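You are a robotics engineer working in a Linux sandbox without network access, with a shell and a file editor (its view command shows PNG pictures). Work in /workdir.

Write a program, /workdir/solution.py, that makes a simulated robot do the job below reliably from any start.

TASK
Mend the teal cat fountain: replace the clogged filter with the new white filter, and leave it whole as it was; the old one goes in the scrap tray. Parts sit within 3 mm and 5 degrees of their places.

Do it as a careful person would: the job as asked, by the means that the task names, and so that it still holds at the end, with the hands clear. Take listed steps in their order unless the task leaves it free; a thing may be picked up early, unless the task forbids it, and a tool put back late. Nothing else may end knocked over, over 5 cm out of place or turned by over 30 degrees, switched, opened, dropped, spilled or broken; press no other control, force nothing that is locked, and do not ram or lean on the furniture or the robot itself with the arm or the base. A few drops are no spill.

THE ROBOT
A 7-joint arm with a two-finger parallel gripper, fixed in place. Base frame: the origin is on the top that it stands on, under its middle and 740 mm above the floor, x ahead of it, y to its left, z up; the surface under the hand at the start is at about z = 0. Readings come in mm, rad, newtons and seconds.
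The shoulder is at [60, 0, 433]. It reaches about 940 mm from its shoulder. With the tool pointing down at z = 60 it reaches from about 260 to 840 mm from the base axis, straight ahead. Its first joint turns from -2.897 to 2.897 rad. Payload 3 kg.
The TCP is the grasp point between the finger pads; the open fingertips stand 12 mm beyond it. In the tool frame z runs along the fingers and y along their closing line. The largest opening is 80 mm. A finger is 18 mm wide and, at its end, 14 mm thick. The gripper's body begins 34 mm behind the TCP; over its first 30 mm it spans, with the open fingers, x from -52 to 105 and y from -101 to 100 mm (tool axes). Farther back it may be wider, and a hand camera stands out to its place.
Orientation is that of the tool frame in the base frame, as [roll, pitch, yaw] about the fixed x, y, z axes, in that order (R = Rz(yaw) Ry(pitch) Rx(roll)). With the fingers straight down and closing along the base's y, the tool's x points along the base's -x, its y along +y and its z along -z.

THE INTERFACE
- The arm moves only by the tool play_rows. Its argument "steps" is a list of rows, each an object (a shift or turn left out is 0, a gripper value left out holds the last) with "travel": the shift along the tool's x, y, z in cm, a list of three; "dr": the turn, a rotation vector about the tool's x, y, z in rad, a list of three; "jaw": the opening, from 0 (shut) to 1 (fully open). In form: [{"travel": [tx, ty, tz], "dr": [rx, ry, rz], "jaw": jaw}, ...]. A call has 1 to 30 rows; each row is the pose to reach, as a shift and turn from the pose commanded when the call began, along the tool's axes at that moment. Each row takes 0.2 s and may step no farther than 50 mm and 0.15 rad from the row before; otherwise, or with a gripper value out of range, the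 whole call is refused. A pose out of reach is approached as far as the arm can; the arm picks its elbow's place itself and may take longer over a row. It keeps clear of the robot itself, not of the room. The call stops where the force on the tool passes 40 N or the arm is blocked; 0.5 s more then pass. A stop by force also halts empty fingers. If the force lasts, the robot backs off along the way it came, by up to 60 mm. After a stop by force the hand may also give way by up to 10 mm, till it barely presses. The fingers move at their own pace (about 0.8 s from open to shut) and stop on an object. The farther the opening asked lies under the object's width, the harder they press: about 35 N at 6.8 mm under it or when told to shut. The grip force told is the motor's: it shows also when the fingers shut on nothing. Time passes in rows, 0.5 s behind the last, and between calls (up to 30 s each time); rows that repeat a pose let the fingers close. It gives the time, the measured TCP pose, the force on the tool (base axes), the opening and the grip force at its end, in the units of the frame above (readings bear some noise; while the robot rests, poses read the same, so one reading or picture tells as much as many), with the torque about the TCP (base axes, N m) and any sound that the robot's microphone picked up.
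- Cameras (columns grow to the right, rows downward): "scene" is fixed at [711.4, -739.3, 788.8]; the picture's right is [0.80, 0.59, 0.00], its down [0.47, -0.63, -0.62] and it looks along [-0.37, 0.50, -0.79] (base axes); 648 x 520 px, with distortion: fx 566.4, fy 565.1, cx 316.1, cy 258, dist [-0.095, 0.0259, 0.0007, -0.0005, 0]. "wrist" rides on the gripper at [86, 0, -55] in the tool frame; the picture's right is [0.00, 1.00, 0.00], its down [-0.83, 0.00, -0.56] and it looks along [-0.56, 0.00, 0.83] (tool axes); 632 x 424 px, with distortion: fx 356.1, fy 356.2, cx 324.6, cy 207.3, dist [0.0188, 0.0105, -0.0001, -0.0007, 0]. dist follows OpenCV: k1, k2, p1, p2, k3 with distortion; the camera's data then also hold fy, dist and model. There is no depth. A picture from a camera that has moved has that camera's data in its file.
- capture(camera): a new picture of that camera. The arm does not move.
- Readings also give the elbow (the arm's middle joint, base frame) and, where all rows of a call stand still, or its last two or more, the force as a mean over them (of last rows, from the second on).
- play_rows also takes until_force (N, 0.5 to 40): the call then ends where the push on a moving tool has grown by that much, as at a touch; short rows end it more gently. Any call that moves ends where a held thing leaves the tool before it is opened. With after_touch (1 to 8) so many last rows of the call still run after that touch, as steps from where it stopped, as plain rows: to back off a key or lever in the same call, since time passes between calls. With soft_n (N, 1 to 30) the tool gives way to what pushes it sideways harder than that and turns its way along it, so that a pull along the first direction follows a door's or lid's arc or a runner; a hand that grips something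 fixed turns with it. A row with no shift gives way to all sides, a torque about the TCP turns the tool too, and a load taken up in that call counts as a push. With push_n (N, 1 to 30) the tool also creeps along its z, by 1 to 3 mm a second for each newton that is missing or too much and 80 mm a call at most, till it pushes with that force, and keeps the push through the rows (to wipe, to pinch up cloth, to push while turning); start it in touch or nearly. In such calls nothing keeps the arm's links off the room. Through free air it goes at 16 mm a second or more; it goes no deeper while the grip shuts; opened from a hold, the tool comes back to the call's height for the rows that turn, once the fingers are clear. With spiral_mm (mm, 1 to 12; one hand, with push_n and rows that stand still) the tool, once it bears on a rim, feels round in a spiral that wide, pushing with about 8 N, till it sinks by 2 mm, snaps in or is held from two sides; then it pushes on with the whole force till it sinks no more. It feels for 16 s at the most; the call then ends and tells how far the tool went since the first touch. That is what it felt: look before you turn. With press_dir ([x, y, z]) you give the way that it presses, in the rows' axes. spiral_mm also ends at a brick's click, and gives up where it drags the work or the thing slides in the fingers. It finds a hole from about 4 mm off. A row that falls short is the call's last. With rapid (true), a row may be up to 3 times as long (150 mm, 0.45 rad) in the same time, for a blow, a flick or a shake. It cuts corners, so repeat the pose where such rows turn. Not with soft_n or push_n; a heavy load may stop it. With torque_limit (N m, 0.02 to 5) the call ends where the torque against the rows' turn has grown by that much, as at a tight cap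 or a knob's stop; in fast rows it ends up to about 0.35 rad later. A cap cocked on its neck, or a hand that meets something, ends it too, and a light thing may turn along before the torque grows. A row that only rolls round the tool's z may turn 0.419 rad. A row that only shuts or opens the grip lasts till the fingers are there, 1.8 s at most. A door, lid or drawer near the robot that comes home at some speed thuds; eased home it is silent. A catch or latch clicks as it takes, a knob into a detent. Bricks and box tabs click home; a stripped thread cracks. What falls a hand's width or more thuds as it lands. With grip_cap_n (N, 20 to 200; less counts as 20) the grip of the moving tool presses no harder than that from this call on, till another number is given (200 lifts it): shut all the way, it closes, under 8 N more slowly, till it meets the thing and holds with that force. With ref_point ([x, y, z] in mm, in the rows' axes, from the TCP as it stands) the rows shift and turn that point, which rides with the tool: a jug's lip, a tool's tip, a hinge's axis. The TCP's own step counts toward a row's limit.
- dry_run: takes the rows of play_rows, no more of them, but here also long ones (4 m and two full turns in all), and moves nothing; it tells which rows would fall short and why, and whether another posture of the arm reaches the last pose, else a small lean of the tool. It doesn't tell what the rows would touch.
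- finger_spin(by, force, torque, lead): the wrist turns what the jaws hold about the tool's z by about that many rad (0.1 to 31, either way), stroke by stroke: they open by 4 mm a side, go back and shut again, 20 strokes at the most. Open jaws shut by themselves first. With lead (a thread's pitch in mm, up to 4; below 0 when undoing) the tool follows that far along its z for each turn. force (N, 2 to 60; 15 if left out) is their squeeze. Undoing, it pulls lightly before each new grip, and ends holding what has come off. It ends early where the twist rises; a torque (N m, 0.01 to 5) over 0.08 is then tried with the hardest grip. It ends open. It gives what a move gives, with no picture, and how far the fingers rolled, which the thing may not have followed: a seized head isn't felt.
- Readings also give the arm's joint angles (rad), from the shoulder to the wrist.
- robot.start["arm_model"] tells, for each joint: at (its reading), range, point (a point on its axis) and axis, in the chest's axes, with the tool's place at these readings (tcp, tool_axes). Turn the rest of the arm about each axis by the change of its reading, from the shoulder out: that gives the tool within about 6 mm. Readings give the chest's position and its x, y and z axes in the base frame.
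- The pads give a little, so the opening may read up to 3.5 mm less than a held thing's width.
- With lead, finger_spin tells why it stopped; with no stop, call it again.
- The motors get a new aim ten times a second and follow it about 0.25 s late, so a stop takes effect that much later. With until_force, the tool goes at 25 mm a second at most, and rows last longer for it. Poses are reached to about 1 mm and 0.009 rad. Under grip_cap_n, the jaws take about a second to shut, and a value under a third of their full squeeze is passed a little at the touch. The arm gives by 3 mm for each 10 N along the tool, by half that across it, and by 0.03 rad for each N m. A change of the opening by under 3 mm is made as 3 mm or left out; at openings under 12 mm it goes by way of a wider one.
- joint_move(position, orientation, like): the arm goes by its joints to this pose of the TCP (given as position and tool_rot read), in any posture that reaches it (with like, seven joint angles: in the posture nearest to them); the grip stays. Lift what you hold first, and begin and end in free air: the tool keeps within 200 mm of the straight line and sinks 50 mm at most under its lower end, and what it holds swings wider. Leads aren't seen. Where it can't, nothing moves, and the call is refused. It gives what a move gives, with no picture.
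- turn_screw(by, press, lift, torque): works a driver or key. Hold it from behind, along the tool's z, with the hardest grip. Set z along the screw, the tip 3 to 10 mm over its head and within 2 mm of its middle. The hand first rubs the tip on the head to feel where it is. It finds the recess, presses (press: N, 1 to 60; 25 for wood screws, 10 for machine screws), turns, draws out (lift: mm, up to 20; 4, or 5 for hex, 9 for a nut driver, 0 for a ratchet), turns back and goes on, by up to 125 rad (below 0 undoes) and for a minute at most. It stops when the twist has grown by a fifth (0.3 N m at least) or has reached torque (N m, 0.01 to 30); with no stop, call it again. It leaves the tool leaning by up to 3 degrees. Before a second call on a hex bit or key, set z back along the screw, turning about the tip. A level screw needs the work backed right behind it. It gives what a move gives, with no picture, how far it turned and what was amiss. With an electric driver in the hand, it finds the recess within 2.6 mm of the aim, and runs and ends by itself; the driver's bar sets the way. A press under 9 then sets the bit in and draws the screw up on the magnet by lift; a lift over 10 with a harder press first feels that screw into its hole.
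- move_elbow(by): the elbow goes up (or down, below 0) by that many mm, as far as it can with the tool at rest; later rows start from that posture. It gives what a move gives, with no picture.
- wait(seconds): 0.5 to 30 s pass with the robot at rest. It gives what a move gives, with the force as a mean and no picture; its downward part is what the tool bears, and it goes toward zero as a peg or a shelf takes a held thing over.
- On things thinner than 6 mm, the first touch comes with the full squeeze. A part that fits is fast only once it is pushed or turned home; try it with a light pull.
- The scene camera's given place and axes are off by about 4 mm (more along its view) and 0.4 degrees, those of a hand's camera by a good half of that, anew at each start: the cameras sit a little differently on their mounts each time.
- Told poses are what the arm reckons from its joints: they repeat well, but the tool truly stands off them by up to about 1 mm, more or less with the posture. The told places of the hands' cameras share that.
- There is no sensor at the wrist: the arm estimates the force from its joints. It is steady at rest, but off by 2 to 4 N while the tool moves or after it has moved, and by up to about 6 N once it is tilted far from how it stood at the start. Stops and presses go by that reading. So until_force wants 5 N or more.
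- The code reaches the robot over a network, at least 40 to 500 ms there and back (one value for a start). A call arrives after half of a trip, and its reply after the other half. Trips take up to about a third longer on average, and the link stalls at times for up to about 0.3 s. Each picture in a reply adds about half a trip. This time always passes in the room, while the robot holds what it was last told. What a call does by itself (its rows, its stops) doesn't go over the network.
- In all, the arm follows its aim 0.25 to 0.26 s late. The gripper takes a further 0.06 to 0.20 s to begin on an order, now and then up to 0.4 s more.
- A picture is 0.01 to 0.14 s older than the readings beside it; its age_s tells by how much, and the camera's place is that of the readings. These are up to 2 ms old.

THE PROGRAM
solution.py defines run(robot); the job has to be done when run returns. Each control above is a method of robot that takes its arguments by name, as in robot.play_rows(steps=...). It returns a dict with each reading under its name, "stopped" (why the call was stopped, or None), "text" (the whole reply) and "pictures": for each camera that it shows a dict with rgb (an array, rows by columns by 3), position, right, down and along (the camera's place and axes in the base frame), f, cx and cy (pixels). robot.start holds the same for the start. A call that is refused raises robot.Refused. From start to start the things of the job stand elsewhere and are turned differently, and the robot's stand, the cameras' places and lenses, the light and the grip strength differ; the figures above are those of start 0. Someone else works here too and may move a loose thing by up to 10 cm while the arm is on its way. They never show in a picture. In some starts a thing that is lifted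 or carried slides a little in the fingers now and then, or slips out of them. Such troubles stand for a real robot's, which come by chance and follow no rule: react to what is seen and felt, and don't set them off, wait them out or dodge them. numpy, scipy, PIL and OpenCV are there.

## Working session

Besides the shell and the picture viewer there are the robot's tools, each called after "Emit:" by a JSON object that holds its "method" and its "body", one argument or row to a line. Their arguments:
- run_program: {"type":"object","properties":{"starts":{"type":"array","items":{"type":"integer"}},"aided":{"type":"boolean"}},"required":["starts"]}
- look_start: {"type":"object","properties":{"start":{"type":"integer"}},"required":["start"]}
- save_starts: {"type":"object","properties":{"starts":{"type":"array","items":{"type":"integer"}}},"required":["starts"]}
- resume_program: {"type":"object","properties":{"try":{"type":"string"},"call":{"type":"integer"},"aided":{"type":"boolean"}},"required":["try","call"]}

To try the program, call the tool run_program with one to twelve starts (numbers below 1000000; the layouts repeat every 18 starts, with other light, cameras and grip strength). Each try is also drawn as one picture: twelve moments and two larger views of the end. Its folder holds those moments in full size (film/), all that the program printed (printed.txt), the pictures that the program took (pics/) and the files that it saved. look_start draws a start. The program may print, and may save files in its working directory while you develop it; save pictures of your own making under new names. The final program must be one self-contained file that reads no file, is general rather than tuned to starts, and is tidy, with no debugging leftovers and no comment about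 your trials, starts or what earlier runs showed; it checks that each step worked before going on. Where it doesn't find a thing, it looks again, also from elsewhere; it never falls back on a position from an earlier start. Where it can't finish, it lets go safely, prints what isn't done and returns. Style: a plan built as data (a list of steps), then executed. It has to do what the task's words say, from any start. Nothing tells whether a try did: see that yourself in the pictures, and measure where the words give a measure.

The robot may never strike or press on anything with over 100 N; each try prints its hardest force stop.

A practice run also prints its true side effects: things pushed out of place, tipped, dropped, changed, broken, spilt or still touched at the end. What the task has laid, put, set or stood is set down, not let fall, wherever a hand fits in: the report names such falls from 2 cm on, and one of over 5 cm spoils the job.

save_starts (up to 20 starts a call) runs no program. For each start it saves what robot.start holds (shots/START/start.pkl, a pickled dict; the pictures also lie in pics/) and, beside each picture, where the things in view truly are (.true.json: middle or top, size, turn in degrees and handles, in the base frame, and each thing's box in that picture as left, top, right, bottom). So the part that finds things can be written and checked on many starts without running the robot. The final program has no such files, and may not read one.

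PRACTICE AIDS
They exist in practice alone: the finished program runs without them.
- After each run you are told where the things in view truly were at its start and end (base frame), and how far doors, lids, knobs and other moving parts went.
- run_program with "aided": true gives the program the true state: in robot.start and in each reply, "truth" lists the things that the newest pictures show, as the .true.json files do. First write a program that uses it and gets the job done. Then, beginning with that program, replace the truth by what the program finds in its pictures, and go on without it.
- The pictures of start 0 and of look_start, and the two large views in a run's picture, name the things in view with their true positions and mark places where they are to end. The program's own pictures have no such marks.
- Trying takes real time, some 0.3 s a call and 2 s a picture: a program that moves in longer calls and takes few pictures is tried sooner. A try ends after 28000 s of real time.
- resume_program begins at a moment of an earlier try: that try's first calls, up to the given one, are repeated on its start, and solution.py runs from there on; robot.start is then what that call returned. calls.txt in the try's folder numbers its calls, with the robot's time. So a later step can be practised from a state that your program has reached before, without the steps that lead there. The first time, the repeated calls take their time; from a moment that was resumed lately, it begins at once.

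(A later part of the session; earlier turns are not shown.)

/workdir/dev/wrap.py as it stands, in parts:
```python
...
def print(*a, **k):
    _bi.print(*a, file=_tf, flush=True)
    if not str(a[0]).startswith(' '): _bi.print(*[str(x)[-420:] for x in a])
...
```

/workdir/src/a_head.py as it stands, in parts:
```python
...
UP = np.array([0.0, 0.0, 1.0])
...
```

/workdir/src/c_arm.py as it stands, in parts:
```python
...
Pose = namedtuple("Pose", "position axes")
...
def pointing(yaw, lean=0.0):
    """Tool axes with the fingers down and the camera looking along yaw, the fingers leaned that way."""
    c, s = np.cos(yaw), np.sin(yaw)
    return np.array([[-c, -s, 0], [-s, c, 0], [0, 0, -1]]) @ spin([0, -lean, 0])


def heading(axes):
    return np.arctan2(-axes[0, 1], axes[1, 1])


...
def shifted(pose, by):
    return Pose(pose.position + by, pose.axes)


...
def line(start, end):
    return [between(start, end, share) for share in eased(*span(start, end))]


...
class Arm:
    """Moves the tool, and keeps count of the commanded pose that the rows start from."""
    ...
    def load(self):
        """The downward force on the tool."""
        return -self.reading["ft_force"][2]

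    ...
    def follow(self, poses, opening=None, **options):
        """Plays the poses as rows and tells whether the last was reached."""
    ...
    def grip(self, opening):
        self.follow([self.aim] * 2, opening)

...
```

Emit:
{"method": "resume_program", "body": {
  "try": "034_start10",
  "call": 10,
  "aided": true
}}

```text
start 10: the program ran to its end; ended at 90 s after 35 calls; force stops 0; side effects: cf riser is still touched; picture: runs/041_start10/film.png
truly, at the start (base frame, mm): cat fountain basin middle [266.0, 347.0, 32.0], turned -4.0 degrees; white filter middle [355.0, 635.0, 16.0], turned -43.0 degrees; drinking dish middle [266.0, 347.0, 85.0], turned -4.0 degrees; pump cover middle [266.0, 347.0, 27.0], turned -4.0 degrees; fountain spout middle [266.0, 347.0, 109.0], turned -4.0 degrees; scrap top [197.0, 765.0, 4.0], turned 26.0 degrees; leaflet middle [-72.0, 536.0, 133.0], turned 42.0 degrees; scrap tray middle [197.0, 765.0, 11.0], turned 26.0 degrees
truly, at the end (base frame, mm): cat fountain basin middle [266.0, 347.0, 32.0], turned -4.0 degrees; white filter middle [355.0, 635.0, 16.0], turned -43.0 degrees; drinking dish middle [49.0, 372.0, 10.0], turned -3.0 degrees; pump cover middle [266.0, 347.0, 27.0], turned -4.0 degrees; riser pipe middle [265.0, 347.0, 81.0], turned -4.0 degrees; fountain spout middle [479.0, 420.0, 12.0], turned -3.0 degrees; scrap top [197.0, 765.0, 4.0], turned 26.0 degrees; leaflet middle [-72.0, 536.0, 133.0], turned 42.0 degrees; scrap tray middle [197.0, 765.0, 11.0], turned 26.0 degrees
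(266.0, 347.6, 118) [266.3, 347.3, 118.1] [0.2, -1.1, 1.5] 30.7 pop 
(266.0, 347.6, 90) [266.4, 348.1, 89.4] [1.9, -1.3, 0.9] 13.1  
(266.0, 347.6, 91) [265.8, 348.0, 91.2] [0.5, -0.4, -0.3] 13.1 pop 
(266.0, 347.6, 92) [265.9, 347.6, 91.9] [0.1, -0.8, -0.4] 13.1  
(266.0, 347.6, 93) [265.8, 347.7, 92.8] [1.4, -1.1, -0.4] 13.1
```

Emit:
{"method": "resume_program", "body": {
  "try": "034_start10",
  "call": 21,
  "aided": true
}}

```text
start 10: the program ran to its end; ended at 98 s after 24 calls; force stops 0; side effects: cf riser is still touched; picture: runs/042_start10/film.png
truly, at the start (base frame, mm): cat fountain basin middle [266.0, 347.0, 32.0], turned -4.0 degrees; white filter middle [355.0, 635.0, 16.0], turned -43.0 degrees; drinking dish middle [266.0, 347.0, 85.0], turned -4.0 degrees; pump cover middle [266.0, 347.0, 27.0], turned -4.0 degrees; fountain spout middle [266.0, 347.0, 109.0], turned -4.0 degrees; scrap top [197.0, 765.0, 4.0], turned 26.0 degrees; leaflet middle [-72.0, 536.0, 133.0], turned 42.0 degrees; scrap tray middle [197.0, 765.0, 11.0], turned 26.0 degrees
truly, at the end (base frame, mm): cat fountain basin middle [266.0, 348.0, 33.0], turned -4.0 degrees; white filter middle [355.0, 635.0, 16.0], turned -43.0 degrees; drinking dish middle [48.0, 372.0, 10.0], turned -3.0 degrees; pump cover middle [266.0, 348.0, 28.0], turned -4.0 degrees; riser pipe middle [266.0, 348.0, 79.0], turned -4.0 degrees; fountain spout middle [480.0, 420.0, 12.0], turned -3.0 degrees; scrap top [197.0, 765.0, 4.0], turned 26.0 degrees; leaflet middle [-72.0, 536.0, 133.0], turned 42.0 degrees; scrap tray middle [197.0, 765.0, 11.0], turned 26.0 degrees
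(266.0, 347.6, 90) [265.8, 347.4, 89.2] [0.2, -1.2, -0.4] 13.1  
(266.0, 347.6, 91) [265.8, 347.3, 89.2] [1.0, -0.4, -7.5] 13.1  
(266.0, 347.6, 92) [265.5, 347.2, 89.2] [0.1, -1.4, -10.9] 13.1  
(266.0, 347.6, 93) [266.0, 347.8, 90.8] [0.8, -1.2, -11.4] 13.1
```

```bash
cd /workdir && python - <<'E'
import pickle,numpy as np
log=pickle.load(open('runs/034_start10/log.pkl','rb'))
for i in range(11,17):
    c,kw,o=log[i]; print(i,[np.round(s['travel'],2).tolist() for s in kw['steps']][:8] if i>11 else '',o['ft_torque'],o['grip_force'],o['text'][-200:] if i==15 else '')
E
cat src/a_head.py src/b_vision.py src/c_arm.py > solution.py && cat >> solution.py <<'E'

def run(robot):
    arm = Arm.__new__(Arm); arm.robot, arm.reading, arm.heard = robot, robot.start, ""
    arm.shoulder = np.array([60, 0, 433.]); arm.aim = arm.pose
    ax = pointing(1.06)
    def to(*p, say=False):
        arm.follow(line(arm.aim, Pose(np.array(p, float), ax))); r = arm.reading
        if say or r.get("heard"): print(p, r["position"], r["ft_force"], r["width"], r.get("heard", ""), r["stopped"] or "")
    def shut(w):
        for o in (w + 3, w - 2, 0):
            arm.grip(o)
            if arm.reading.get("heard"): print("shut", o, arm.reading["heard"])
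    X, Y = 266.0, 347.6
    x, y, z = arm.aim.position
    for dz in (1, 2, 3, 4, 6, 8, 12, 16): to(x, y, z + dz, say=True)
    to(x, y, 160); to(480, 420, 160); to(480, 420, 13.3); arm.grip(45)
    to(480, 420, 160); to(X, Y, 160); arm.grip(56); to(X, Y, 90.8); shut(33)
    to(X, Y, 178); to(48, 372, 178); to(48, 372, 30); to(48, 372, 16); arm.grip(47); to(48, 372, 150)
    to(X, Y, 150); arm.grip(37); to(X, Y, 100); to(X, Y, 88.9); shut(13.3)
    for z in (91, 93): to(X, Y, z, say=True)
E
```

```text
11  [-0.02, 0.04, 0.13] 0.1 
12 [[0.0, 0.0, 0.0], [0.0, 0.0, 0.0]] [-0.04, 0.07, 0.13] 0.0 
13 [[0.0, 0.0, 0.0], [0.0, 0.0, 0.0]] [-0.1, 0.06, 0.04] 19.2 
14 [[0.0, 0.0, 0.0], [0.0, 0.0, 0.0]] [-0.12, 0.07, 0.04] 39.5 
15 [[-0.0, 0.0, -0.2], [-0.0, 0.0, -0.4], [-0.0, 0.0, -0.6], [-0.0, 0.0, -0.8], [-0.0, 0.0, -0.8], [-0.0, 0.0, -0.8]] [-0.06, -0.1, -0.16] 39.5 ]
elbow: [111.8, 190.9, 693.0]
joints allow a turn about the tool's z of: [2.967, -4.538]
chest position: [-0.1, -0.0, 432.9]
chest axes: [[1.0, 0.0, 0.0], [0.0, 1.0, 0.0], [0.0, 0.0, 1.0]]
heard: pop
16 [[-0.0, 0.0, -1.5], [-0.0, 0.0, -3.0], [-0.0, 0.0, -3.0], [-0.64, -0.36, -3.0], [-2.34, -1.39, -3.0], [-4.75, -3.03, -3.0], [-7.53, -5.18, -3.0], [-10.34, -7.68, -3.0]] [0.17, 0.09, 0.12] 39.5 
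```

Emit:
{"method": "resume_program", "body": {
  "try": "034_start10",
  "call": 14,
  "aided": true
}}

```text
start 10: the program ran to its end; ended at 96 s after 34 calls; force stops 0; side effects: cf riser is still touched; picture: runs/043_start10/film.png
truly, at the start (base frame, mm): cat fountain basin middle [266.0, 347.0, 32.0], turned -4.0 degrees; white filter middle [355.0, 635.0, 16.0], turned -43.0 degrees; drinking dish middle [266.0, 347.0, 85.0], turned -4.0 degrees; pump cover middle [266.0, 347.0, 27.0], turned -4.0 degrees; fountain spout middle [266.0, 347.0, 109.0], turned -4.0 degrees; scrap top [197.0, 765.0, 4.0], turned 26.0 degrees; leaflet middle [-72.0, 536.0, 133.0], turned 42.0 degrees; scrap tray middle [197.0, 765.0, 11.0], turned 26.0 degrees
truly, at the end (base frame, mm): cat fountain basin middle [266.0, 347.0, 32.0], turned -4.0 degrees; white filter middle [355.0, 635.0, 16.0], turned -43.0 degrees; drinking dish middle [48.0, 372.0, 10.0], turned -3.0 degrees; pump cover middle [266.0, 347.0, 27.0], turned -3.0 degrees; riser pipe middle [266.0, 347.0, 81.0], turned -3.0 degrees; fountain spout middle [479.0, 419.0, 12.0], turned -3.0 degrees; scrap top [197.0, 765.0, 4.0], turned 26.0 degrees; leaflet middle [-72.0, 536.0, 133.0], turned 42.0 degrees; scrap tray middle [197.0, 765.0, 11.0], turned 26.0 degrees
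(np.float64(266.8), np.float64(348.5), np.float64(110.8)) [266.9, 348.7, 111.0] [0.6, -1.8, 2.0] 30.7 pop 
(np.float64(266.8), np.float64(348.5), np.float64(111.8)) [266.5, 348.4, 111.8] [0.7, -1.3, 0.2] 30.7  
(np.float64(266.8), np.float64(348.5), np.float64(112.8)) [266.6, 348.7, 112.9] [0.6, -1.1, 0.8] 30.7  
(np.float64(266.8), np.float64(348.5), np.float64(113.8)) [266.6, 348.8, 113.8] [0.6, -0.1, 0.1] 30.7  
(np.float64(266.8), np.float64(348.5), np.float64(115.8)) [266.7, 348.6, 115.3] [-0.4, -0.4, 0.9] 30.7  
(np.float64(266.8), np.float64(348.5), np.float64(117.8)) [266.8, 348.7, 117.1] [-0.4, -2.2, 0.9] 30.7  
(np.float64(266.8), np.float64(348.5), np.float64(121.8)) [266.5, 348.4, 121.8] [-0.1, -1.6, 1.0] 30.7  
(np.float64(266.8), np.float64(348.5), np.float64(125.8)) [266.6, 348.6, 125.9] [-0.3, -2.2, -0.2] 30.7  
shut 11.3 pop
(266.0, 347.6, 91) [265.9, 347.1, 91.1] [-0.7, -1.4, 0.8] 13.1  
(266.0, 347.6, 93) [265.9, 347.2, 93.1] [-1.2, -1.5, 1.3] 13.1
```

Emit:
{"method": "resume_program", "body": {
  "try": "034_start10",
  "call": 15,
  "aided": true
}}

```text
start 10: the program ran to its end; ended at 97 s after 34 calls; force stops 0; side effects: cf riser is still touched; picture: runs/044_start10/film.png
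truly, at the start (base frame, mm): cat fountain basin middle [266.0, 347.0, 32.0], turned -4.0 degrees; white filter middle [355.0, 635.0, 16.0], turned -43.0 degrees; drinking dish middle [266.0, 347.0, 85.0], turned -4.0 degrees; pump cover middle [266.0, 347.0, 27.0], turned -4.0 degrees; fountain spout middle [266.0, 347.0, 109.0], turned -4.0 degrees; scrap top [197.0, 765.0, 4.0], turned 26.0 degrees; leaflet middle [-72.0, 536.0, 133.0], turned 42.0 degrees; scrap tray middle [197.0, 765.0, 11.0], turned 26.0 degrees
truly, at the end (base frame, mm): cat fountain basin middle [266.0, 348.0, 32.0], turned -4.0 degrees; white filter middle [355.0, 635.0, 16.0], turned -43.0 degrees; drinking dish middle [48.0, 372.0, 10.0], turned -2.0 degrees; pump cover middle [266.0, 348.0, 27.0], turned -4.0 degrees; riser pipe middle [266.0, 348.0, 78.0], turned -4.0 degrees; fountain spout middle [479.0, 419.0, 12.0], turned -3.0 degrees; scrap top [197.0, 765.0, 4.0], turned 26.0 degrees; leaflet middle [-72.0, 536.0, 133.0], turned 42.0 degrees; scrap tray middle [197.0, 765.0, 11.0], turned 26.0 degrees
(np.float64(266.9), np.float64(348.0), np.float64(118.0)) [266.6, 348.3, 118.7] [-0.2, -1.0, 0.4] 30.7  
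(np.float64(266.9), np.float64(348.0), np.float64(119.0)) [266.4, 347.9, 119.4] [0.5, -1.3, 0.4] 30.7  
(np.float64(266.9), np.float64(348.0), np.float64(120.0)) [266.5, 348.1, 120.6] [0.2, -1.1, 1.2] 30.7  
(np.float64(266.9), np.float64(348.0), np.float64(121.0)) [266.3, 348.0, 121.5] [1.2, -0.7, 1.2] 30.7  
(np.float64(266.9), np.float64(348.0), np.float64(123.0)) [266.3, 347.9, 123.3] [-0.3, -0.5, 1.7] 30.7  
(np.float64(266.9), np.float64(348.0), np.float64(125.0)) [266.7, 348.1, 125.1] [-0.7, -0.7, 1.5] 30.7  
(np.float64(266.9), np.float64(348.0), np.float64(129.0)) [267.3, 348.2, 129.1] [-1.0, -1.5, 2.9] 30.7  
(np.float64(266.9), np.float64(348.0), np.float64(133.0)) [266.4, 348.2, 133.2] [-2.5, -0.7, 1.9] 30.7  
(266.0, 347.6, 91) [265.6, 347.1, 89.0] [0.4, -4.2, -7.2] 13.1  
(266.0, 347.6, 93) [265.3, 347.5, 89.3] [-1.2, -0.7, -12.9] 13.1
```

```bash
cd /workdir && cat > solution.py <<'E'
def run(robot):
    def rows(name, zs):
        r = robot.play_rows(steps=[{"travel": [0, 0, -z / 10]} for z in zs])
        print(name, r["position"], r["ft_force"], r["width"], r.get("heard", ""), r["stopped"] or "")
    rows("pull", (1, 2, 2)); rows("push", (-1, -2, -3, -4, -5, -6, -7, -8, -8)); rows("ease", (2, 4, 6, 6))
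    for k in range(6): rows("up1", (1, 1))
    rows("up", (4, 4)); rows("down", (-4, -8, -10, -10)); rows("push", (-1, -2, -3, -4, -5, -6, -6)); rows("ease", (2, 4, 6, 6))
    for k in range(6): rows("up1", (1, 1))
E
grep -c "pop, pop" runs/*/trace.txt | grep -v ':0'
```

```text
runs/033_start9/trace.txt:1
```

Emit:
{"method": "resume_program", "body": {
  "try": "034_start13",
  "call": 55,
  "aided": true
}}

```text
start 13: the program ran to its end; ended at 133 s after 19 calls; force stops 0; side effects: cf riser is still touched; picture: runs/045_start13/film.png
truly, at the start (base frame, mm): cat fountain basin middle [293.0, 363.0, 32.0], turned 18.0 degrees; white filter middle [487.0, 453.0, 16.0], turned -154.0 degrees; drinking dish middle [293.0, 363.0, 85.0], turned 18.0 degrees; pump cover middle [293.0, 363.0, 27.0], turned 18.0 degrees; fountain spout middle [293.0, 363.0, 109.0], turned 18.0 degrees; scrap top [393.0, 659.0, 4.0], turned 69.0 degrees; leaflet middle [49.0, 531.0, 133.0], turned 31.0 degrees; scrap tray middle [393.0, 659.0, 11.0], turned 69.0 degrees
truly, at the end (base frame, mm): cat fountain basin middle [293.0, 362.0, 37.0], turned 16.0 degrees; white filter middle [487.0, 453.0, 16.0], turned -154.0 degrees; drinking dish middle [408.0, 180.0, 10.0], turned 17.0 degrees; pump cover middle [293.0, 362.0, 32.0], turned 16.0 degrees; riser pipe middle [293.0, 362.0, 83.0], turned 15.0 degrees; fountain spout middle [504.0, 276.0, 12.0], turned 18.0 degrees; scrap top [393.0, 659.0, 4.0], turned 69.0 degrees; leaflet middle [49.0, 531.0, 133.0], turned 31.0 degrees; scrap tray middle [393.0, 659.0, 11.0], turned 69.0 degrees
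pull [293.3, 363.5, 91.0] [0.5, 1.7, 0.6] 13.3 pop 
push [293.6, 364.2, 88.9] [-3.1, -1.6, 17.2] 13.3 snap 
ease [293.4, 363.9, 88.9] [-0.3, 1.9, 1.4] 13.3  
up1 [293.4, 363.9, 88.9] [0.4, 1.7, -2.1] 13.3  
up1 [293.3, 363.8, 89.0] [0.1, 1.7, -5.1] 13.3  
up1 [293.3, 363.8, 89.0] [0.3, 2.1, -8.6] 13.3  
up1 [293.2, 363.4, 89.0] [0.1, 1.3, -11.8] 13.3  
up1 [293.1, 363.0, 89.6] [0.4, 2.1, -13.4] 13.3  
up1 [293.2, 363.1, 90.5] [0.9, 1.8, -13.1] 13.3  
up [292.9, 363.3, 99.2] [0.5, 0.8, -13.6] 13.3  
down [292.9, 362.9, 89.3] [0.5, 1.3, -12.2] 13.3  
push [293.8, 363.8, 88.9] [1.3, -1.7, 5.4] 13.1  
ease [293.1, 363.4, 89.1] [1.3, 0.3, -12.7] 13.1  
up1 [293.5, 363.2, 89.8] [1.0, 0.7, -12.3] 13.1  
up1 [293.5, 363.2, 90.6] [1.0, 0.2, -13.6] 13.1  
up1 [293.4, 363.0, 91.3] [0.1, 1.1, -13.3] 13.1  
up1 [293.2, 363.2, 92.5] [0.5, 0.9, -13.5] 13.1  
up1 [293.3, 363.2, 94.4] [0.3, 1.0, -14.1] 13.1  
up1 [293.3, 363.2, 94.3] [0.4, 1.0, -14.1] 12.9
```

```bash
cd /workdir && cat src/a_head.py src/b_vision.py src/c_arm.py > solution.py && cat >> solution.py <<'E'

import os
def run(robot):
    n = int(os.path.basename(os.getcwd())[:3]) - 46
    arm = Arm.__new__(Arm); arm.robot, arm.reading, arm.heard = robot, robot.start, ""
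    arm.shoulder = np.array([60, 0, 433.]); arm.aim = arm.pose
    ax = pointing(heading(arm.aim.axes))
    def to(*p, say=False):
        arm.follow(line(arm.aim, Pose(np.array(p, float), ax))); r = arm.reading
        if say or r.get("heard"): print(np.round(p, 1), r["position"], r["ft_force"], r["width"], r.get("heard", ""), r["stopped"] or "")
    def shut(w):
        for o in (w + 3, w - 2, 0):
            arm.grip(o)
            if arm.reading.get("heard"): print("shut", o, arm.reading["heard"])
    X, Y, S, D = (352.6, -1.7, (504, -180), (580, -80)) if n == 0 else (266.0, 347.6, (480, 420), (48, 372))
    x, y, z = arm.aim.position
    if n:
        zs = [(2,), (2, 4), (2, 4, 6, 8, 8, 8)][n - 1]
        arm.follow([shifted(arm.aim, UP * d) for d in zs]); print(zs, arm.reading["position"], arm.reading["ft_force"], arm.reading.get("heard"))
    to(x, y, 160); to(*S, 160); to(*S, 13.5); arm.grip(45)
    to(*S, 160); to(X, Y, 160); arm.grip(56); to(X, Y, 90.8); shut(33)
    to(X, Y, 178); to(*D, 178); to(*D, 30); to(*D, 16); arm.grip(47); to(*D, 150)
    to(X, Y, 150); arm.grip(37); to(X, Y, 100); to(X, Y, 88.9); shut(13.3)
    for z in (91, 93): to(X, Y, z, say=True)
E
```

```text
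(no output)
```

Emit:
{"method": "resume_program", "body": {
  "try": "033_start9",
  "call": 15,
  "aided": true
}}

```text
start 9: the program ran to its end; ended at 85 s after 26 calls; force stops 0; side effects: cf riser is still touched; picture: runs/046_start9/film.png
truly, at the start (base frame, mm): cat fountain basin middle [352.0, -1.0, 32.0], turned 31.0 degrees; white filter middle [558.0, 174.0, 16.0], turned 23.0 degrees; drinking dish middle [352.0, -1.0, 85.0], turned 31.0 degrees; pump cover middle [352.0, -1.0, 27.0], turned 31.0 degrees; fountain spout middle [352.0, -1.0, 109.0], turned 31.0 degrees; scrap top [575.0, 25.0, 4.0], turned 120.0 degrees; leaflet middle [509.0, 336.0, 133.0], turned 1.0 degrees; scrap tray middle [575.0, 25.0, 11.0], turned 120.0 degrees
truly, at the end (base frame, mm): cat fountain basin middle [353.0, -2.0, 32.0], turned 31.0 degrees; white filter middle [558.0, 174.0, 16.0], turned 23.0 degrees; drinking dish middle [562.0, -76.0, 26.0], turned 28.0 degrees; pump cover middle [353.0, -2.0, 27.0], turned 31.0 degrees; riser pipe middle [353.0, -2.0, 78.0], turned 31.0 degrees; fountain spout middle [504.0, -179.0, 12.0], turned 31.0 degrees; scrap top [575.0, 25.0, 4.0], turned 120.0 degrees; scrap tray middle [575.0, 25.0, 11.0], turned 120.0 degrees; leaflet middle [509.0, 336.0, 133.0], turned 1.0 degrees
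[352.6  -1.7  91. ] [352.3, -1.3, 88.8] [-0.6, -2.1, -6.5] 13.1  
[352.6  -1.7  93. ] [352.8, -2.0, 89.2] [-1.5, -0.9, -13.4] 13.1
```

Emit:
{"method": "resume_program", "body": {
  "try": "034_start10",
  "call": 14,
  "aided": true
}}

```text
start 10: the program ran to its end; ended at 87 s after 27 calls; force stops 0; side effects: cf riser is still touched; picture: runs/047_start10/film.png
truly, at the start (base frame, mm): cat fountain basin middle [266.0, 347.0, 32.0], turned -4.0 degrees; white filter middle [355.0, 635.0, 16.0], turned -43.0 degrees; drinking dish middle [266.0, 347.0, 85.0], turned -4.0 degrees; pump cover middle [266.0, 347.0, 27.0], turned -4.0 degrees; fountain spout middle [266.0, 347.0, 109.0], turned -4.0 degrees; scrap top [197.0, 765.0, 4.0], turned 26.0 degrees; leaflet middle [-72.0, 536.0, 133.0], turned 42.0 degrees; scrap tray middle [197.0, 765.0, 11.0], turned 26.0 degrees
truly, at the end (base frame, mm): cat fountain basin middle [266.0, 347.0, 32.0], turned -4.0 degrees; white filter middle [355.0, 635.0, 16.0], turned -43.0 degrees; drinking dish middle [48.0, 373.0, 10.0], turned -3.0 degrees; pump cover middle [266.0, 347.0, 27.0], turned -4.0 degrees; riser pipe middle [266.0, 347.0, 81.0], turned -4.0 degrees; fountain spout middle [479.0, 419.0, 12.0], turned -3.0 degrees; scrap top [197.0, 765.0, 4.0], turned 26.0 degrees; leaflet middle [-72.0, 536.0, 133.0], turned 42.0 degrees; scrap tray middle [197.0, 765.0, 11.0], turned 26.0 degrees
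(2,) [266.8, 348.6, 112.0] [1.2, -0.9, 1.4] pop
[266.  347.6  91. ] [265.9, 347.5, 90.9] [-0.9, -0.4, 0.0] 13.1 pop 
[266.  347.6  93. ] [266.0, 347.5, 92.9] [-0.5, -0.2, -0.4] 13.1
```

Emit:
{"method": "resume_program", "body": {
  "try": "034_start10",
  "call": 14,
  "aided": true
}}

```text
start 10: the program ran to its end; ended at 87 s after 27 calls; force stops 0; side effects: cf riser is still touched; picture: runs/048_start10/film.png
truly, at the start (base frame, mm): cat fountain basin middle [266.0, 347.0, 32.0], turned -4.0 degrees; white filter middle [355.0, 635.0, 16.0], turned -43.0 degrees; drinking dish middle [266.0, 347.0, 85.0], turned -4.0 degrees; pump cover middle [266.0, 347.0, 27.0], turned -4.0 degrees; fountain spout middle [266.0, 347.0, 109.0], turned -4.0 degrees; scrap top [197.0, 765.0, 4.0], turned 26.0 degrees; leaflet middle [-72.0, 536.0, 133.0], turned 42.0 degrees; scrap tray middle [197.0, 765.0, 11.0], turned 26.0 degrees
truly, at the end (base frame, mm): cat fountain basin middle [266.0, 347.0, 32.0], turned -4.0 degrees; white filter middle [355.0, 635.0, 16.0], turned -43.0 degrees; drinking dish middle [48.0, 372.0, 10.0], turned -2.0 degrees; pump cover middle [266.0, 347.0, 27.0], turned -4.0 degrees; riser pipe middle [266.0, 347.0, 82.0], turned -4.0 degrees; fountain spout middle [479.0, 419.0, 12.0], turned -3.0 degrees; scrap top [197.0, 765.0, 4.0], turned 26.0 degrees; leaflet middle [-72.0, 536.0, 133.0], turned 42.0 degrees; scrap tray middle [197.0, 765.0, 11.0], turned 26.0 degrees
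(2, 4) [266.9, 348.6, 113.3] [0.4, -1.0, 2.3] pop
[266.  347.6  91. ] [265.8, 348.1, 90.7] [0.1, -1.0, 1.5] 13.1 pop 
[266.  347.6  93. ] [266.2, 347.6, 93.0] [-1.6, 0.4, -0.9] 13.1
```

Emit:
{"method": "resume_program", "body": {
  "try": "034_start10",
  "call": 14,
  "aided": true
}}

```text
start 10: the program ran to its end; ended at 88 s after 27 calls; force stops 0; side effects: cf riser is still touched; picture: runs/049_start10/film.png
truly, at the start (base frame, mm): cat fountain basin middle [266.0, 347.0, 32.0], turned -4.0 degrees; white filter middle [355.0, 635.0, 16.0], turned -43.0 degrees; drinking dish middle [266.0, 347.0, 85.0], turned -4.0 degrees; pump cover middle [266.0, 347.0, 27.0], turned -4.0 degrees; fountain spout middle [266.0, 347.0, 109.0], turned -4.0 degrees; scrap top [197.0, 765.0, 4.0], turned 26.0 degrees; leaflet middle [-72.0, 536.0, 133.0], turned 42.0 degrees; scrap tray middle [197.0, 765.0, 11.0], turned 26.0 degrees
truly, at the end (base frame, mm): cat fountain basin middle [266.0, 347.0, 32.0], turned -4.0 degrees; white filter middle [355.0, 635.0, 16.0], turned -43.0 degrees; drinking dish middle [48.0, 372.0, 10.0], turned -3.0 degrees; pump cover middle [266.0, 347.0, 27.0], turned -4.0 degrees; riser pipe middle [266.0, 347.0, 81.0], turned -4.0 degrees; fountain spout middle [479.0, 419.0, 12.0], turned -3.0 degrees; scrap top [197.0, 765.0, 4.0], turned 26.0 degrees; leaflet middle [-72.0, 536.0, 133.0], turned 42.0 degrees; scrap tray middle [197.0, 765.0, 11.0], turned 26.0 degrees
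(2, 4, 6, 8, 8, 8) [266.9, 348.4, 117.7] [-0.3, -0.2, 1.4] pop
[266.  347.6  91. ] [266.3, 347.3, 90.7] [0.3, -0.9, -0.3] 13.1 pop 
[266.  347.6  93. ] [266.0, 347.1, 92.6] [0.1, -0.2, -0.4] 13.1
```

```bash
cd /workdir && cat src/a_head.py src/b_vision.py src/c_arm.py > solution.py && cat >> solution.py <<'E'

import os
def run(robot):
    n = int(os.path.basename(os.getcwd())[:3]) - 50
    arm = Arm.__new__(Arm); arm.robot, arm.reading, arm.heard = robot, robot.start, ""
    arm.shoulder = np.array([60, 0, 433.]); arm.aim = arm.pose
    def rows(name, R, **kw):
        r = arm.reading = robot.play_rows(steps=R, **kw)
        print(name, r["position"], r["ft_force"], r["ft_torque"], r["width"], r.get("heard", ""), r["stopped"] or "")
    T = lambda x=0, y=0, up=0, dr=(0, 0, 0): {"travel": [x / 10, y / 10, -up / 10], "dr": list(dr)}
    if n == 0:
        for k in range(3): rows("side y", [T(y=.5), T(y=1), T(y=1)])
        rows("back", [T(y=-1), T(y=-2), T(y=-3), T(y=-3)])
        for k in range(3): rows("side x", [T(x=.5), T(x=1), T(x=1)])
    if n == 1:
        rows("push", [T(up=-z) for z in (1, 2, 3, 4, 5, 6, 7, 7)]); rows("ease", [T(up=z) for z in (2, 4, 6, 7, 7)])
    if n == 2:
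        for k in range(4): rows("tilt", [T(dr=(.005, 0, 0)), T(dr=(.01, 0, 0)), T(dr=(.01, 0, 0))])
    if n == 3:
        for k in range(4): rows("twist", [T(dr=(0, 0, .05)), T(dr=(0, 0, .1)), T(dr=(0, 0, .1))])
    for k in range(5): rows("up", [T(up=.5)] * 2)
    rows("up", [T(up=2)] * 2)
E
```

```text
(no output)
```

Emit:
{"method": "resume_program", "body": {
  "try": "034_start10",
  "call": 14,
  "aided": true
}}

```text
start 10: the program ran to its end; ended at 58 s after 13 calls; force stops 0; side effects: cf spout is still touched; picture: runs/050_start10/film.png
truly, at the start (base frame, mm): cat fountain basin middle [266.0, 347.0, 32.0], turned -4.0 degrees; white filter middle [355.0, 635.0, 16.0], turned -43.0 degrees; drinking dish middle [266.0, 347.0, 85.0], turned -4.0 degrees; pump cover middle [266.0, 347.0, 27.0], turned -4.0 degrees; fountain spout middle [266.0, 347.0, 109.0], turned -4.0 degrees; scrap top [197.0, 765.0, 4.0], turned 26.0 degrees; leaflet middle [-72.0, 536.0, 133.0], turned 42.0 degrees; scrap tray middle [197.0, 765.0, 11.0], turned 26.0 degrees
truly, at the end (base frame, mm): cat fountain basin middle [266.0, 346.0, 32.0], turned -4.0 degrees; white filter middle [355.0, 635.0, 16.0], turned -43.0 degrees; drinking dish middle [266.0, 346.0, 85.0], turned -4.0 degrees; pump cover middle [266.0, 346.0, 27.0], turned -4.0 degrees; fountain spout middle [265.0, 346.0, 113.0], turned -1.0 degrees; scrap top [197.0, 765.0, 4.0], turned 26.0 degrees; leaflet middle [-72.0, 536.0, 133.0], turned 42.0 degrees; scrap tray middle [197.0, 765.0, 11.0], turned 26.0 degrees
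side y [266.7, 348.5, 109.8] [2.7, -0.1, 0.9] [-0.12, 0.03, 0.05] 30.7  
side y [266.7, 348.5, 109.8] [6.1, -2.5, 0.7] [-0.11, 0.07, 0.06] 30.7  
side y [266.5, 348.6, 109.8] [6.7, -1.9, 0.9] [-0.16, 0.2, 0.14] 30.7  
back [266.6, 348.6, 109.8] [1.0, -0.3, 1.0] [-0.14, 0.19, 0.13] 30.7  
side x [266.6, 348.5, 109.8] [0.5, 3.1, 1.2] [-0.09, 0.24, 0.13] 30.7  
side x [266.5, 348.4, 109.7] [3.7, 6.3, 1.0] [-0.13, 0.27, 0.14] 30.7  
side x [266.3, 347.7, 109.8] [6.5, 5.5, 1.3] [-0.12, 0.2, 0.09] 30.7  
up [266.3, 347.3, 109.7] [6.2, 5.0, 2.2] [-0.08, 0.17, 0.06] 30.7  
up [266.0, 347.0, 111.4] [4.2, 2.5, 3.4] [-0.11, 0.02, 0.03] 30.7 pop 
up [266.1, 346.8, 111.5] [2.9, 2.9, 2.5] [-0.09, 0.06, 0.02] 30.7  
up [266.1, 346.8, 111.5] [2.9, 2.8, 2.4] [-0.07, 0.07, 0.01] 30.7  
up [266.3, 346.8, 112.3] [2.6, 3.8, 0.1] [-0.1, -0.02, -0.03] 30.7  
up [266.2, 346.6, 113.8] [2.6, 4.9, -0.3] [-0.21, -0.05, 0.03] 30.7
```

Emit:
{"method": "resume_program", "body": {
  "try": "034_start10",
  "call": 14,
  "aided": true
}}

```text
start 10: the program ran to its end; ended at 52 s after 8 calls; force stops 0; side effects: cf spout is still touched; picture: runs/051_start10/film.png
truly, at the start (base frame, mm): cat fountain basin middle [266.0, 347.0, 32.0], turned -4.0 degrees; white filter middle [355.0, 635.0, 16.0], turned -43.0 degrees; drinking dish middle [266.0, 347.0, 85.0], turned -4.0 degrees; pump cover middle [266.0, 347.0, 27.0], turned -4.0 degrees; fountain spout middle [266.0, 347.0, 109.0], turned -4.0 degrees; scrap top [197.0, 765.0, 4.0], turned 26.0 degrees; leaflet middle [-72.0, 536.0, 133.0], turned 42.0 degrees; scrap tray middle [197.0, 765.0, 11.0], turned 26.0 degrees
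truly, at the end (base frame, mm): cat fountain basin middle [266.0, 347.0, 32.0], turned -4.0 degrees; white filter middle [355.0, 635.0, 16.0], turned -43.0 degrees; drinking dish middle [266.0, 347.0, 85.0], turned -4.0 degrees; pump cover middle [266.0, 347.0, 27.0], turned -4.0 degrees; fountain spout middle [266.0, 348.0, 113.0], turned -2.0 degrees; scrap top [197.0, 765.0, 4.0], turned 26.0 degrees; leaflet middle [-72.0, 536.0, 133.0], turned 42.0 degrees; scrap tray middle [197.0, 765.0, 11.0], turned 26.0 degrees
push [267.0, 348.7, 109.7] [-2.7, -4.8, 21.1] [-0.18, 0.07, 0.05] 30.7  
ease [266.9, 348.7, 109.7] [0.5, -0.7, 0.9] [0.0, 0.15, 0.09] 30.7  
up [266.9, 348.6, 109.6] [-0.3, -1.2, 1.2] [-0.02, 0.18, 0.1] 30.7  
up [266.8, 348.8, 110.7] [-0.9, -1.4, 3.2] [0.05, -0.02, 0.02] 30.7 pop 
up [266.8, 348.7, 110.7] [-0.9, -1.1, 3.1] [0.02, -0.03, 0.03] 30.7  
up [266.6, 348.8, 111.6] [-1.6, -1.7, 1.9] [-0.01, -0.09, -0.03] 30.7  
up [266.6, 348.8, 111.7] [-1.9, -1.4, 1.8] [-0.04, -0.12, -0.05] 30.7  
up [266.6, 348.6, 113.7] [-1.9, -1.8, 0.4] [-0.05, -0.25, -0.18] 30.7
```

Emit:
{"method": "resume_program", "body": {
  "try": "034_start10",
  "call": 14,
  "aided": true
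}}

```text
start 10: the program ran to its end; ended at 54 s after 10 calls; force stops 0; side effects: cf spout is still touched; picture: runs/052_start10/film.png
truly, at the start (base frame, mm): cat fountain basin middle [266.0, 347.0, 32.0], turned -4.0 degrees; white filter middle [355.0, 635.0, 16.0], turned -43.0 degrees; drinking dish middle [266.0, 347.0, 85.0], turned -4.0 degrees; pump cover middle [266.0, 347.0, 27.0], turned -4.0 degrees; fountain spout middle [266.0, 347.0, 109.0], turned -4.0 degrees; scrap top [197.0, 765.0, 4.0], turned 26.0 degrees; leaflet middle [-72.0, 536.0, 133.0], turned 42.0 degrees; scrap tray middle [197.0, 765.0, 11.0], turned 26.0 degrees
truly, at the end (base frame, mm): cat fountain basin middle [266.0, 347.0, 32.0], turned -4.0 degrees; white filter middle [355.0, 635.0, 16.0], turned -43.0 degrees; drinking dish middle [266.0, 347.0, 85.0], turned -3.0 degrees; pump cover middle [266.0, 347.0, 27.0], turned -4.0 degrees; fountain spout middle [265.0, 348.0, 113.0], turned -2.0 degrees; scrap top [197.0, 765.0, 4.0], turned 26.0 degrees; leaflet middle [-72.0, 536.0, 133.0], turned 42.0 degrees; scrap tray middle [197.0, 765.0, 11.0], turned 26.0 degrees
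tilt [266.7, 348.6, 109.8] [0.3, -1.1, 1.8] [0.0, 0.18, 0.1] 30.7  
tilt [266.7, 348.5, 109.8] [1.0, -1.7, 1.7] [0.06, 0.25, 0.13] 30.7  
tilt [266.6, 348.5, 109.8] [1.5, -1.7, 0.8] [0.06, 0.35, 0.19] 30.7  
tilt [266.5, 348.6, 109.8] [2.9, -2.6, 0.8] [0.06, 0.47, 0.02] 30.7  
up [266.4, 348.6, 109.8] [3.1, -2.5, 0.7] [0.04, 0.47, 0.02] 30.7  
up [266.1, 348.7, 111.0] [-0.4, -0.8, 2.1] [0.04, -0.1, -0.02] 30.7 pop 
up [266.1, 348.5, 111.0] [-0.6, -0.5, 2.1] [0.03, -0.08, -0.03] 30.7  
up [266.0, 348.5, 111.1] [-0.8, -0.5, 1.3] [0.02, -0.11, -0.03] 30.7  
up [265.8, 348.6, 112.3] [-2.0, -0.3, 1.4] [-0.06, -0.24, -0.03] 30.7  
up [266.1, 348.5, 114.1] [-1.0, -0.9, 0.7] [-0.09, -0.23, 0.08] 30.7
```

Emit:
{"method": "resume_program", "body": {
  "try": "034_start10",
  "call": 14,
  "aided": true
}}

```text
start 10: the program ran to its end; ended at 54 s after 10 calls; force stops 0; side effects: cf spout is still touched; picture: runs/053_start10/film.png
truly, at the start (base frame, mm): cat fountain basin middle [266.0, 347.0, 32.0], turned -4.0 degrees; white filter middle [355.0, 635.0, 16.0], turned -43.0 degrees; drinking dish middle [266.0, 347.0, 85.0], turned -4.0 degrees; pump cover middle [266.0, 347.0, 27.0], turned -4.0 degrees; fountain spout middle [266.0, 347.0, 109.0], turned -4.0 degrees; scrap top [197.0, 765.0, 4.0], turned 26.0 degrees; leaflet middle [-72.0, 536.0, 133.0], turned 42.0 degrees; scrap tray middle [197.0, 765.0, 11.0], turned 26.0 degrees
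truly, at the end (base frame, mm): cat fountain basin middle [266.0, 347.0, 32.0], turned -4.0 degrees; white filter middle [355.0, 635.0, 16.0], turned -43.0 degrees; drinking dish middle [266.0, 347.0, 85.0], turned -10.0 degrees; pump cover middle [266.0, 347.0, 27.0], turned -4.0 degrees; fountain spout middle [265.0, 347.0, 113.0], turned -24.0 degrees; scrap top [197.0, 765.0, 4.0], turned 26.0 degrees; leaflet middle [-72.0, 536.0, 133.0], turned 42.0 degrees; scrap tray middle [197.0, 765.0, 11.0], turned 26.0 degrees
twist [266.9, 348.5, 109.8] [0.4, -1.9, 1.6] [0.09, 0.18, 0.08] 30.7  
twist [267.0, 348.4, 109.8] [0.5, -0.5, -1.2] [-0.01, 0.05, 0.1] 30.7  
twist [267.1, 348.2, 109.8] [2.5, 0.6, 0.8] [0.01, 0.09, 0.06] 30.7  
twist [267.1, 348.1, 109.8] [4.2, 0.2, 1.4] [-0.17, 0.08, 0.0] 30.7  
up [267.1, 348.1, 109.9] [4.4, 0.8, 1.3] [-0.18, 0.13, -0.03] 30.7  
up [266.5, 348.2, 110.9] [0.3, -0.8, 3.5] [0.03, -0.01, -0.02] 30.7 pop 
up [266.5, 348.2, 111.0] [0.2, -0.4, 2.0] [0.03, 0.0, -0.03] 30.7  
up [266.5, 348.2, 111.0] [-0.1, -0.3, 1.9] [0.02, -0.02, -0.03] 30.7  
up [266.8, 348.0, 112.1] [-1.7, -0.1, 1.9] [-0.08, -0.19, -0.03] 30.7  
up [266.5, 348.1, 114.1] [-0.6, -0.9, 1.3] [-0.09, -0.22, 0.09] 30.6
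```

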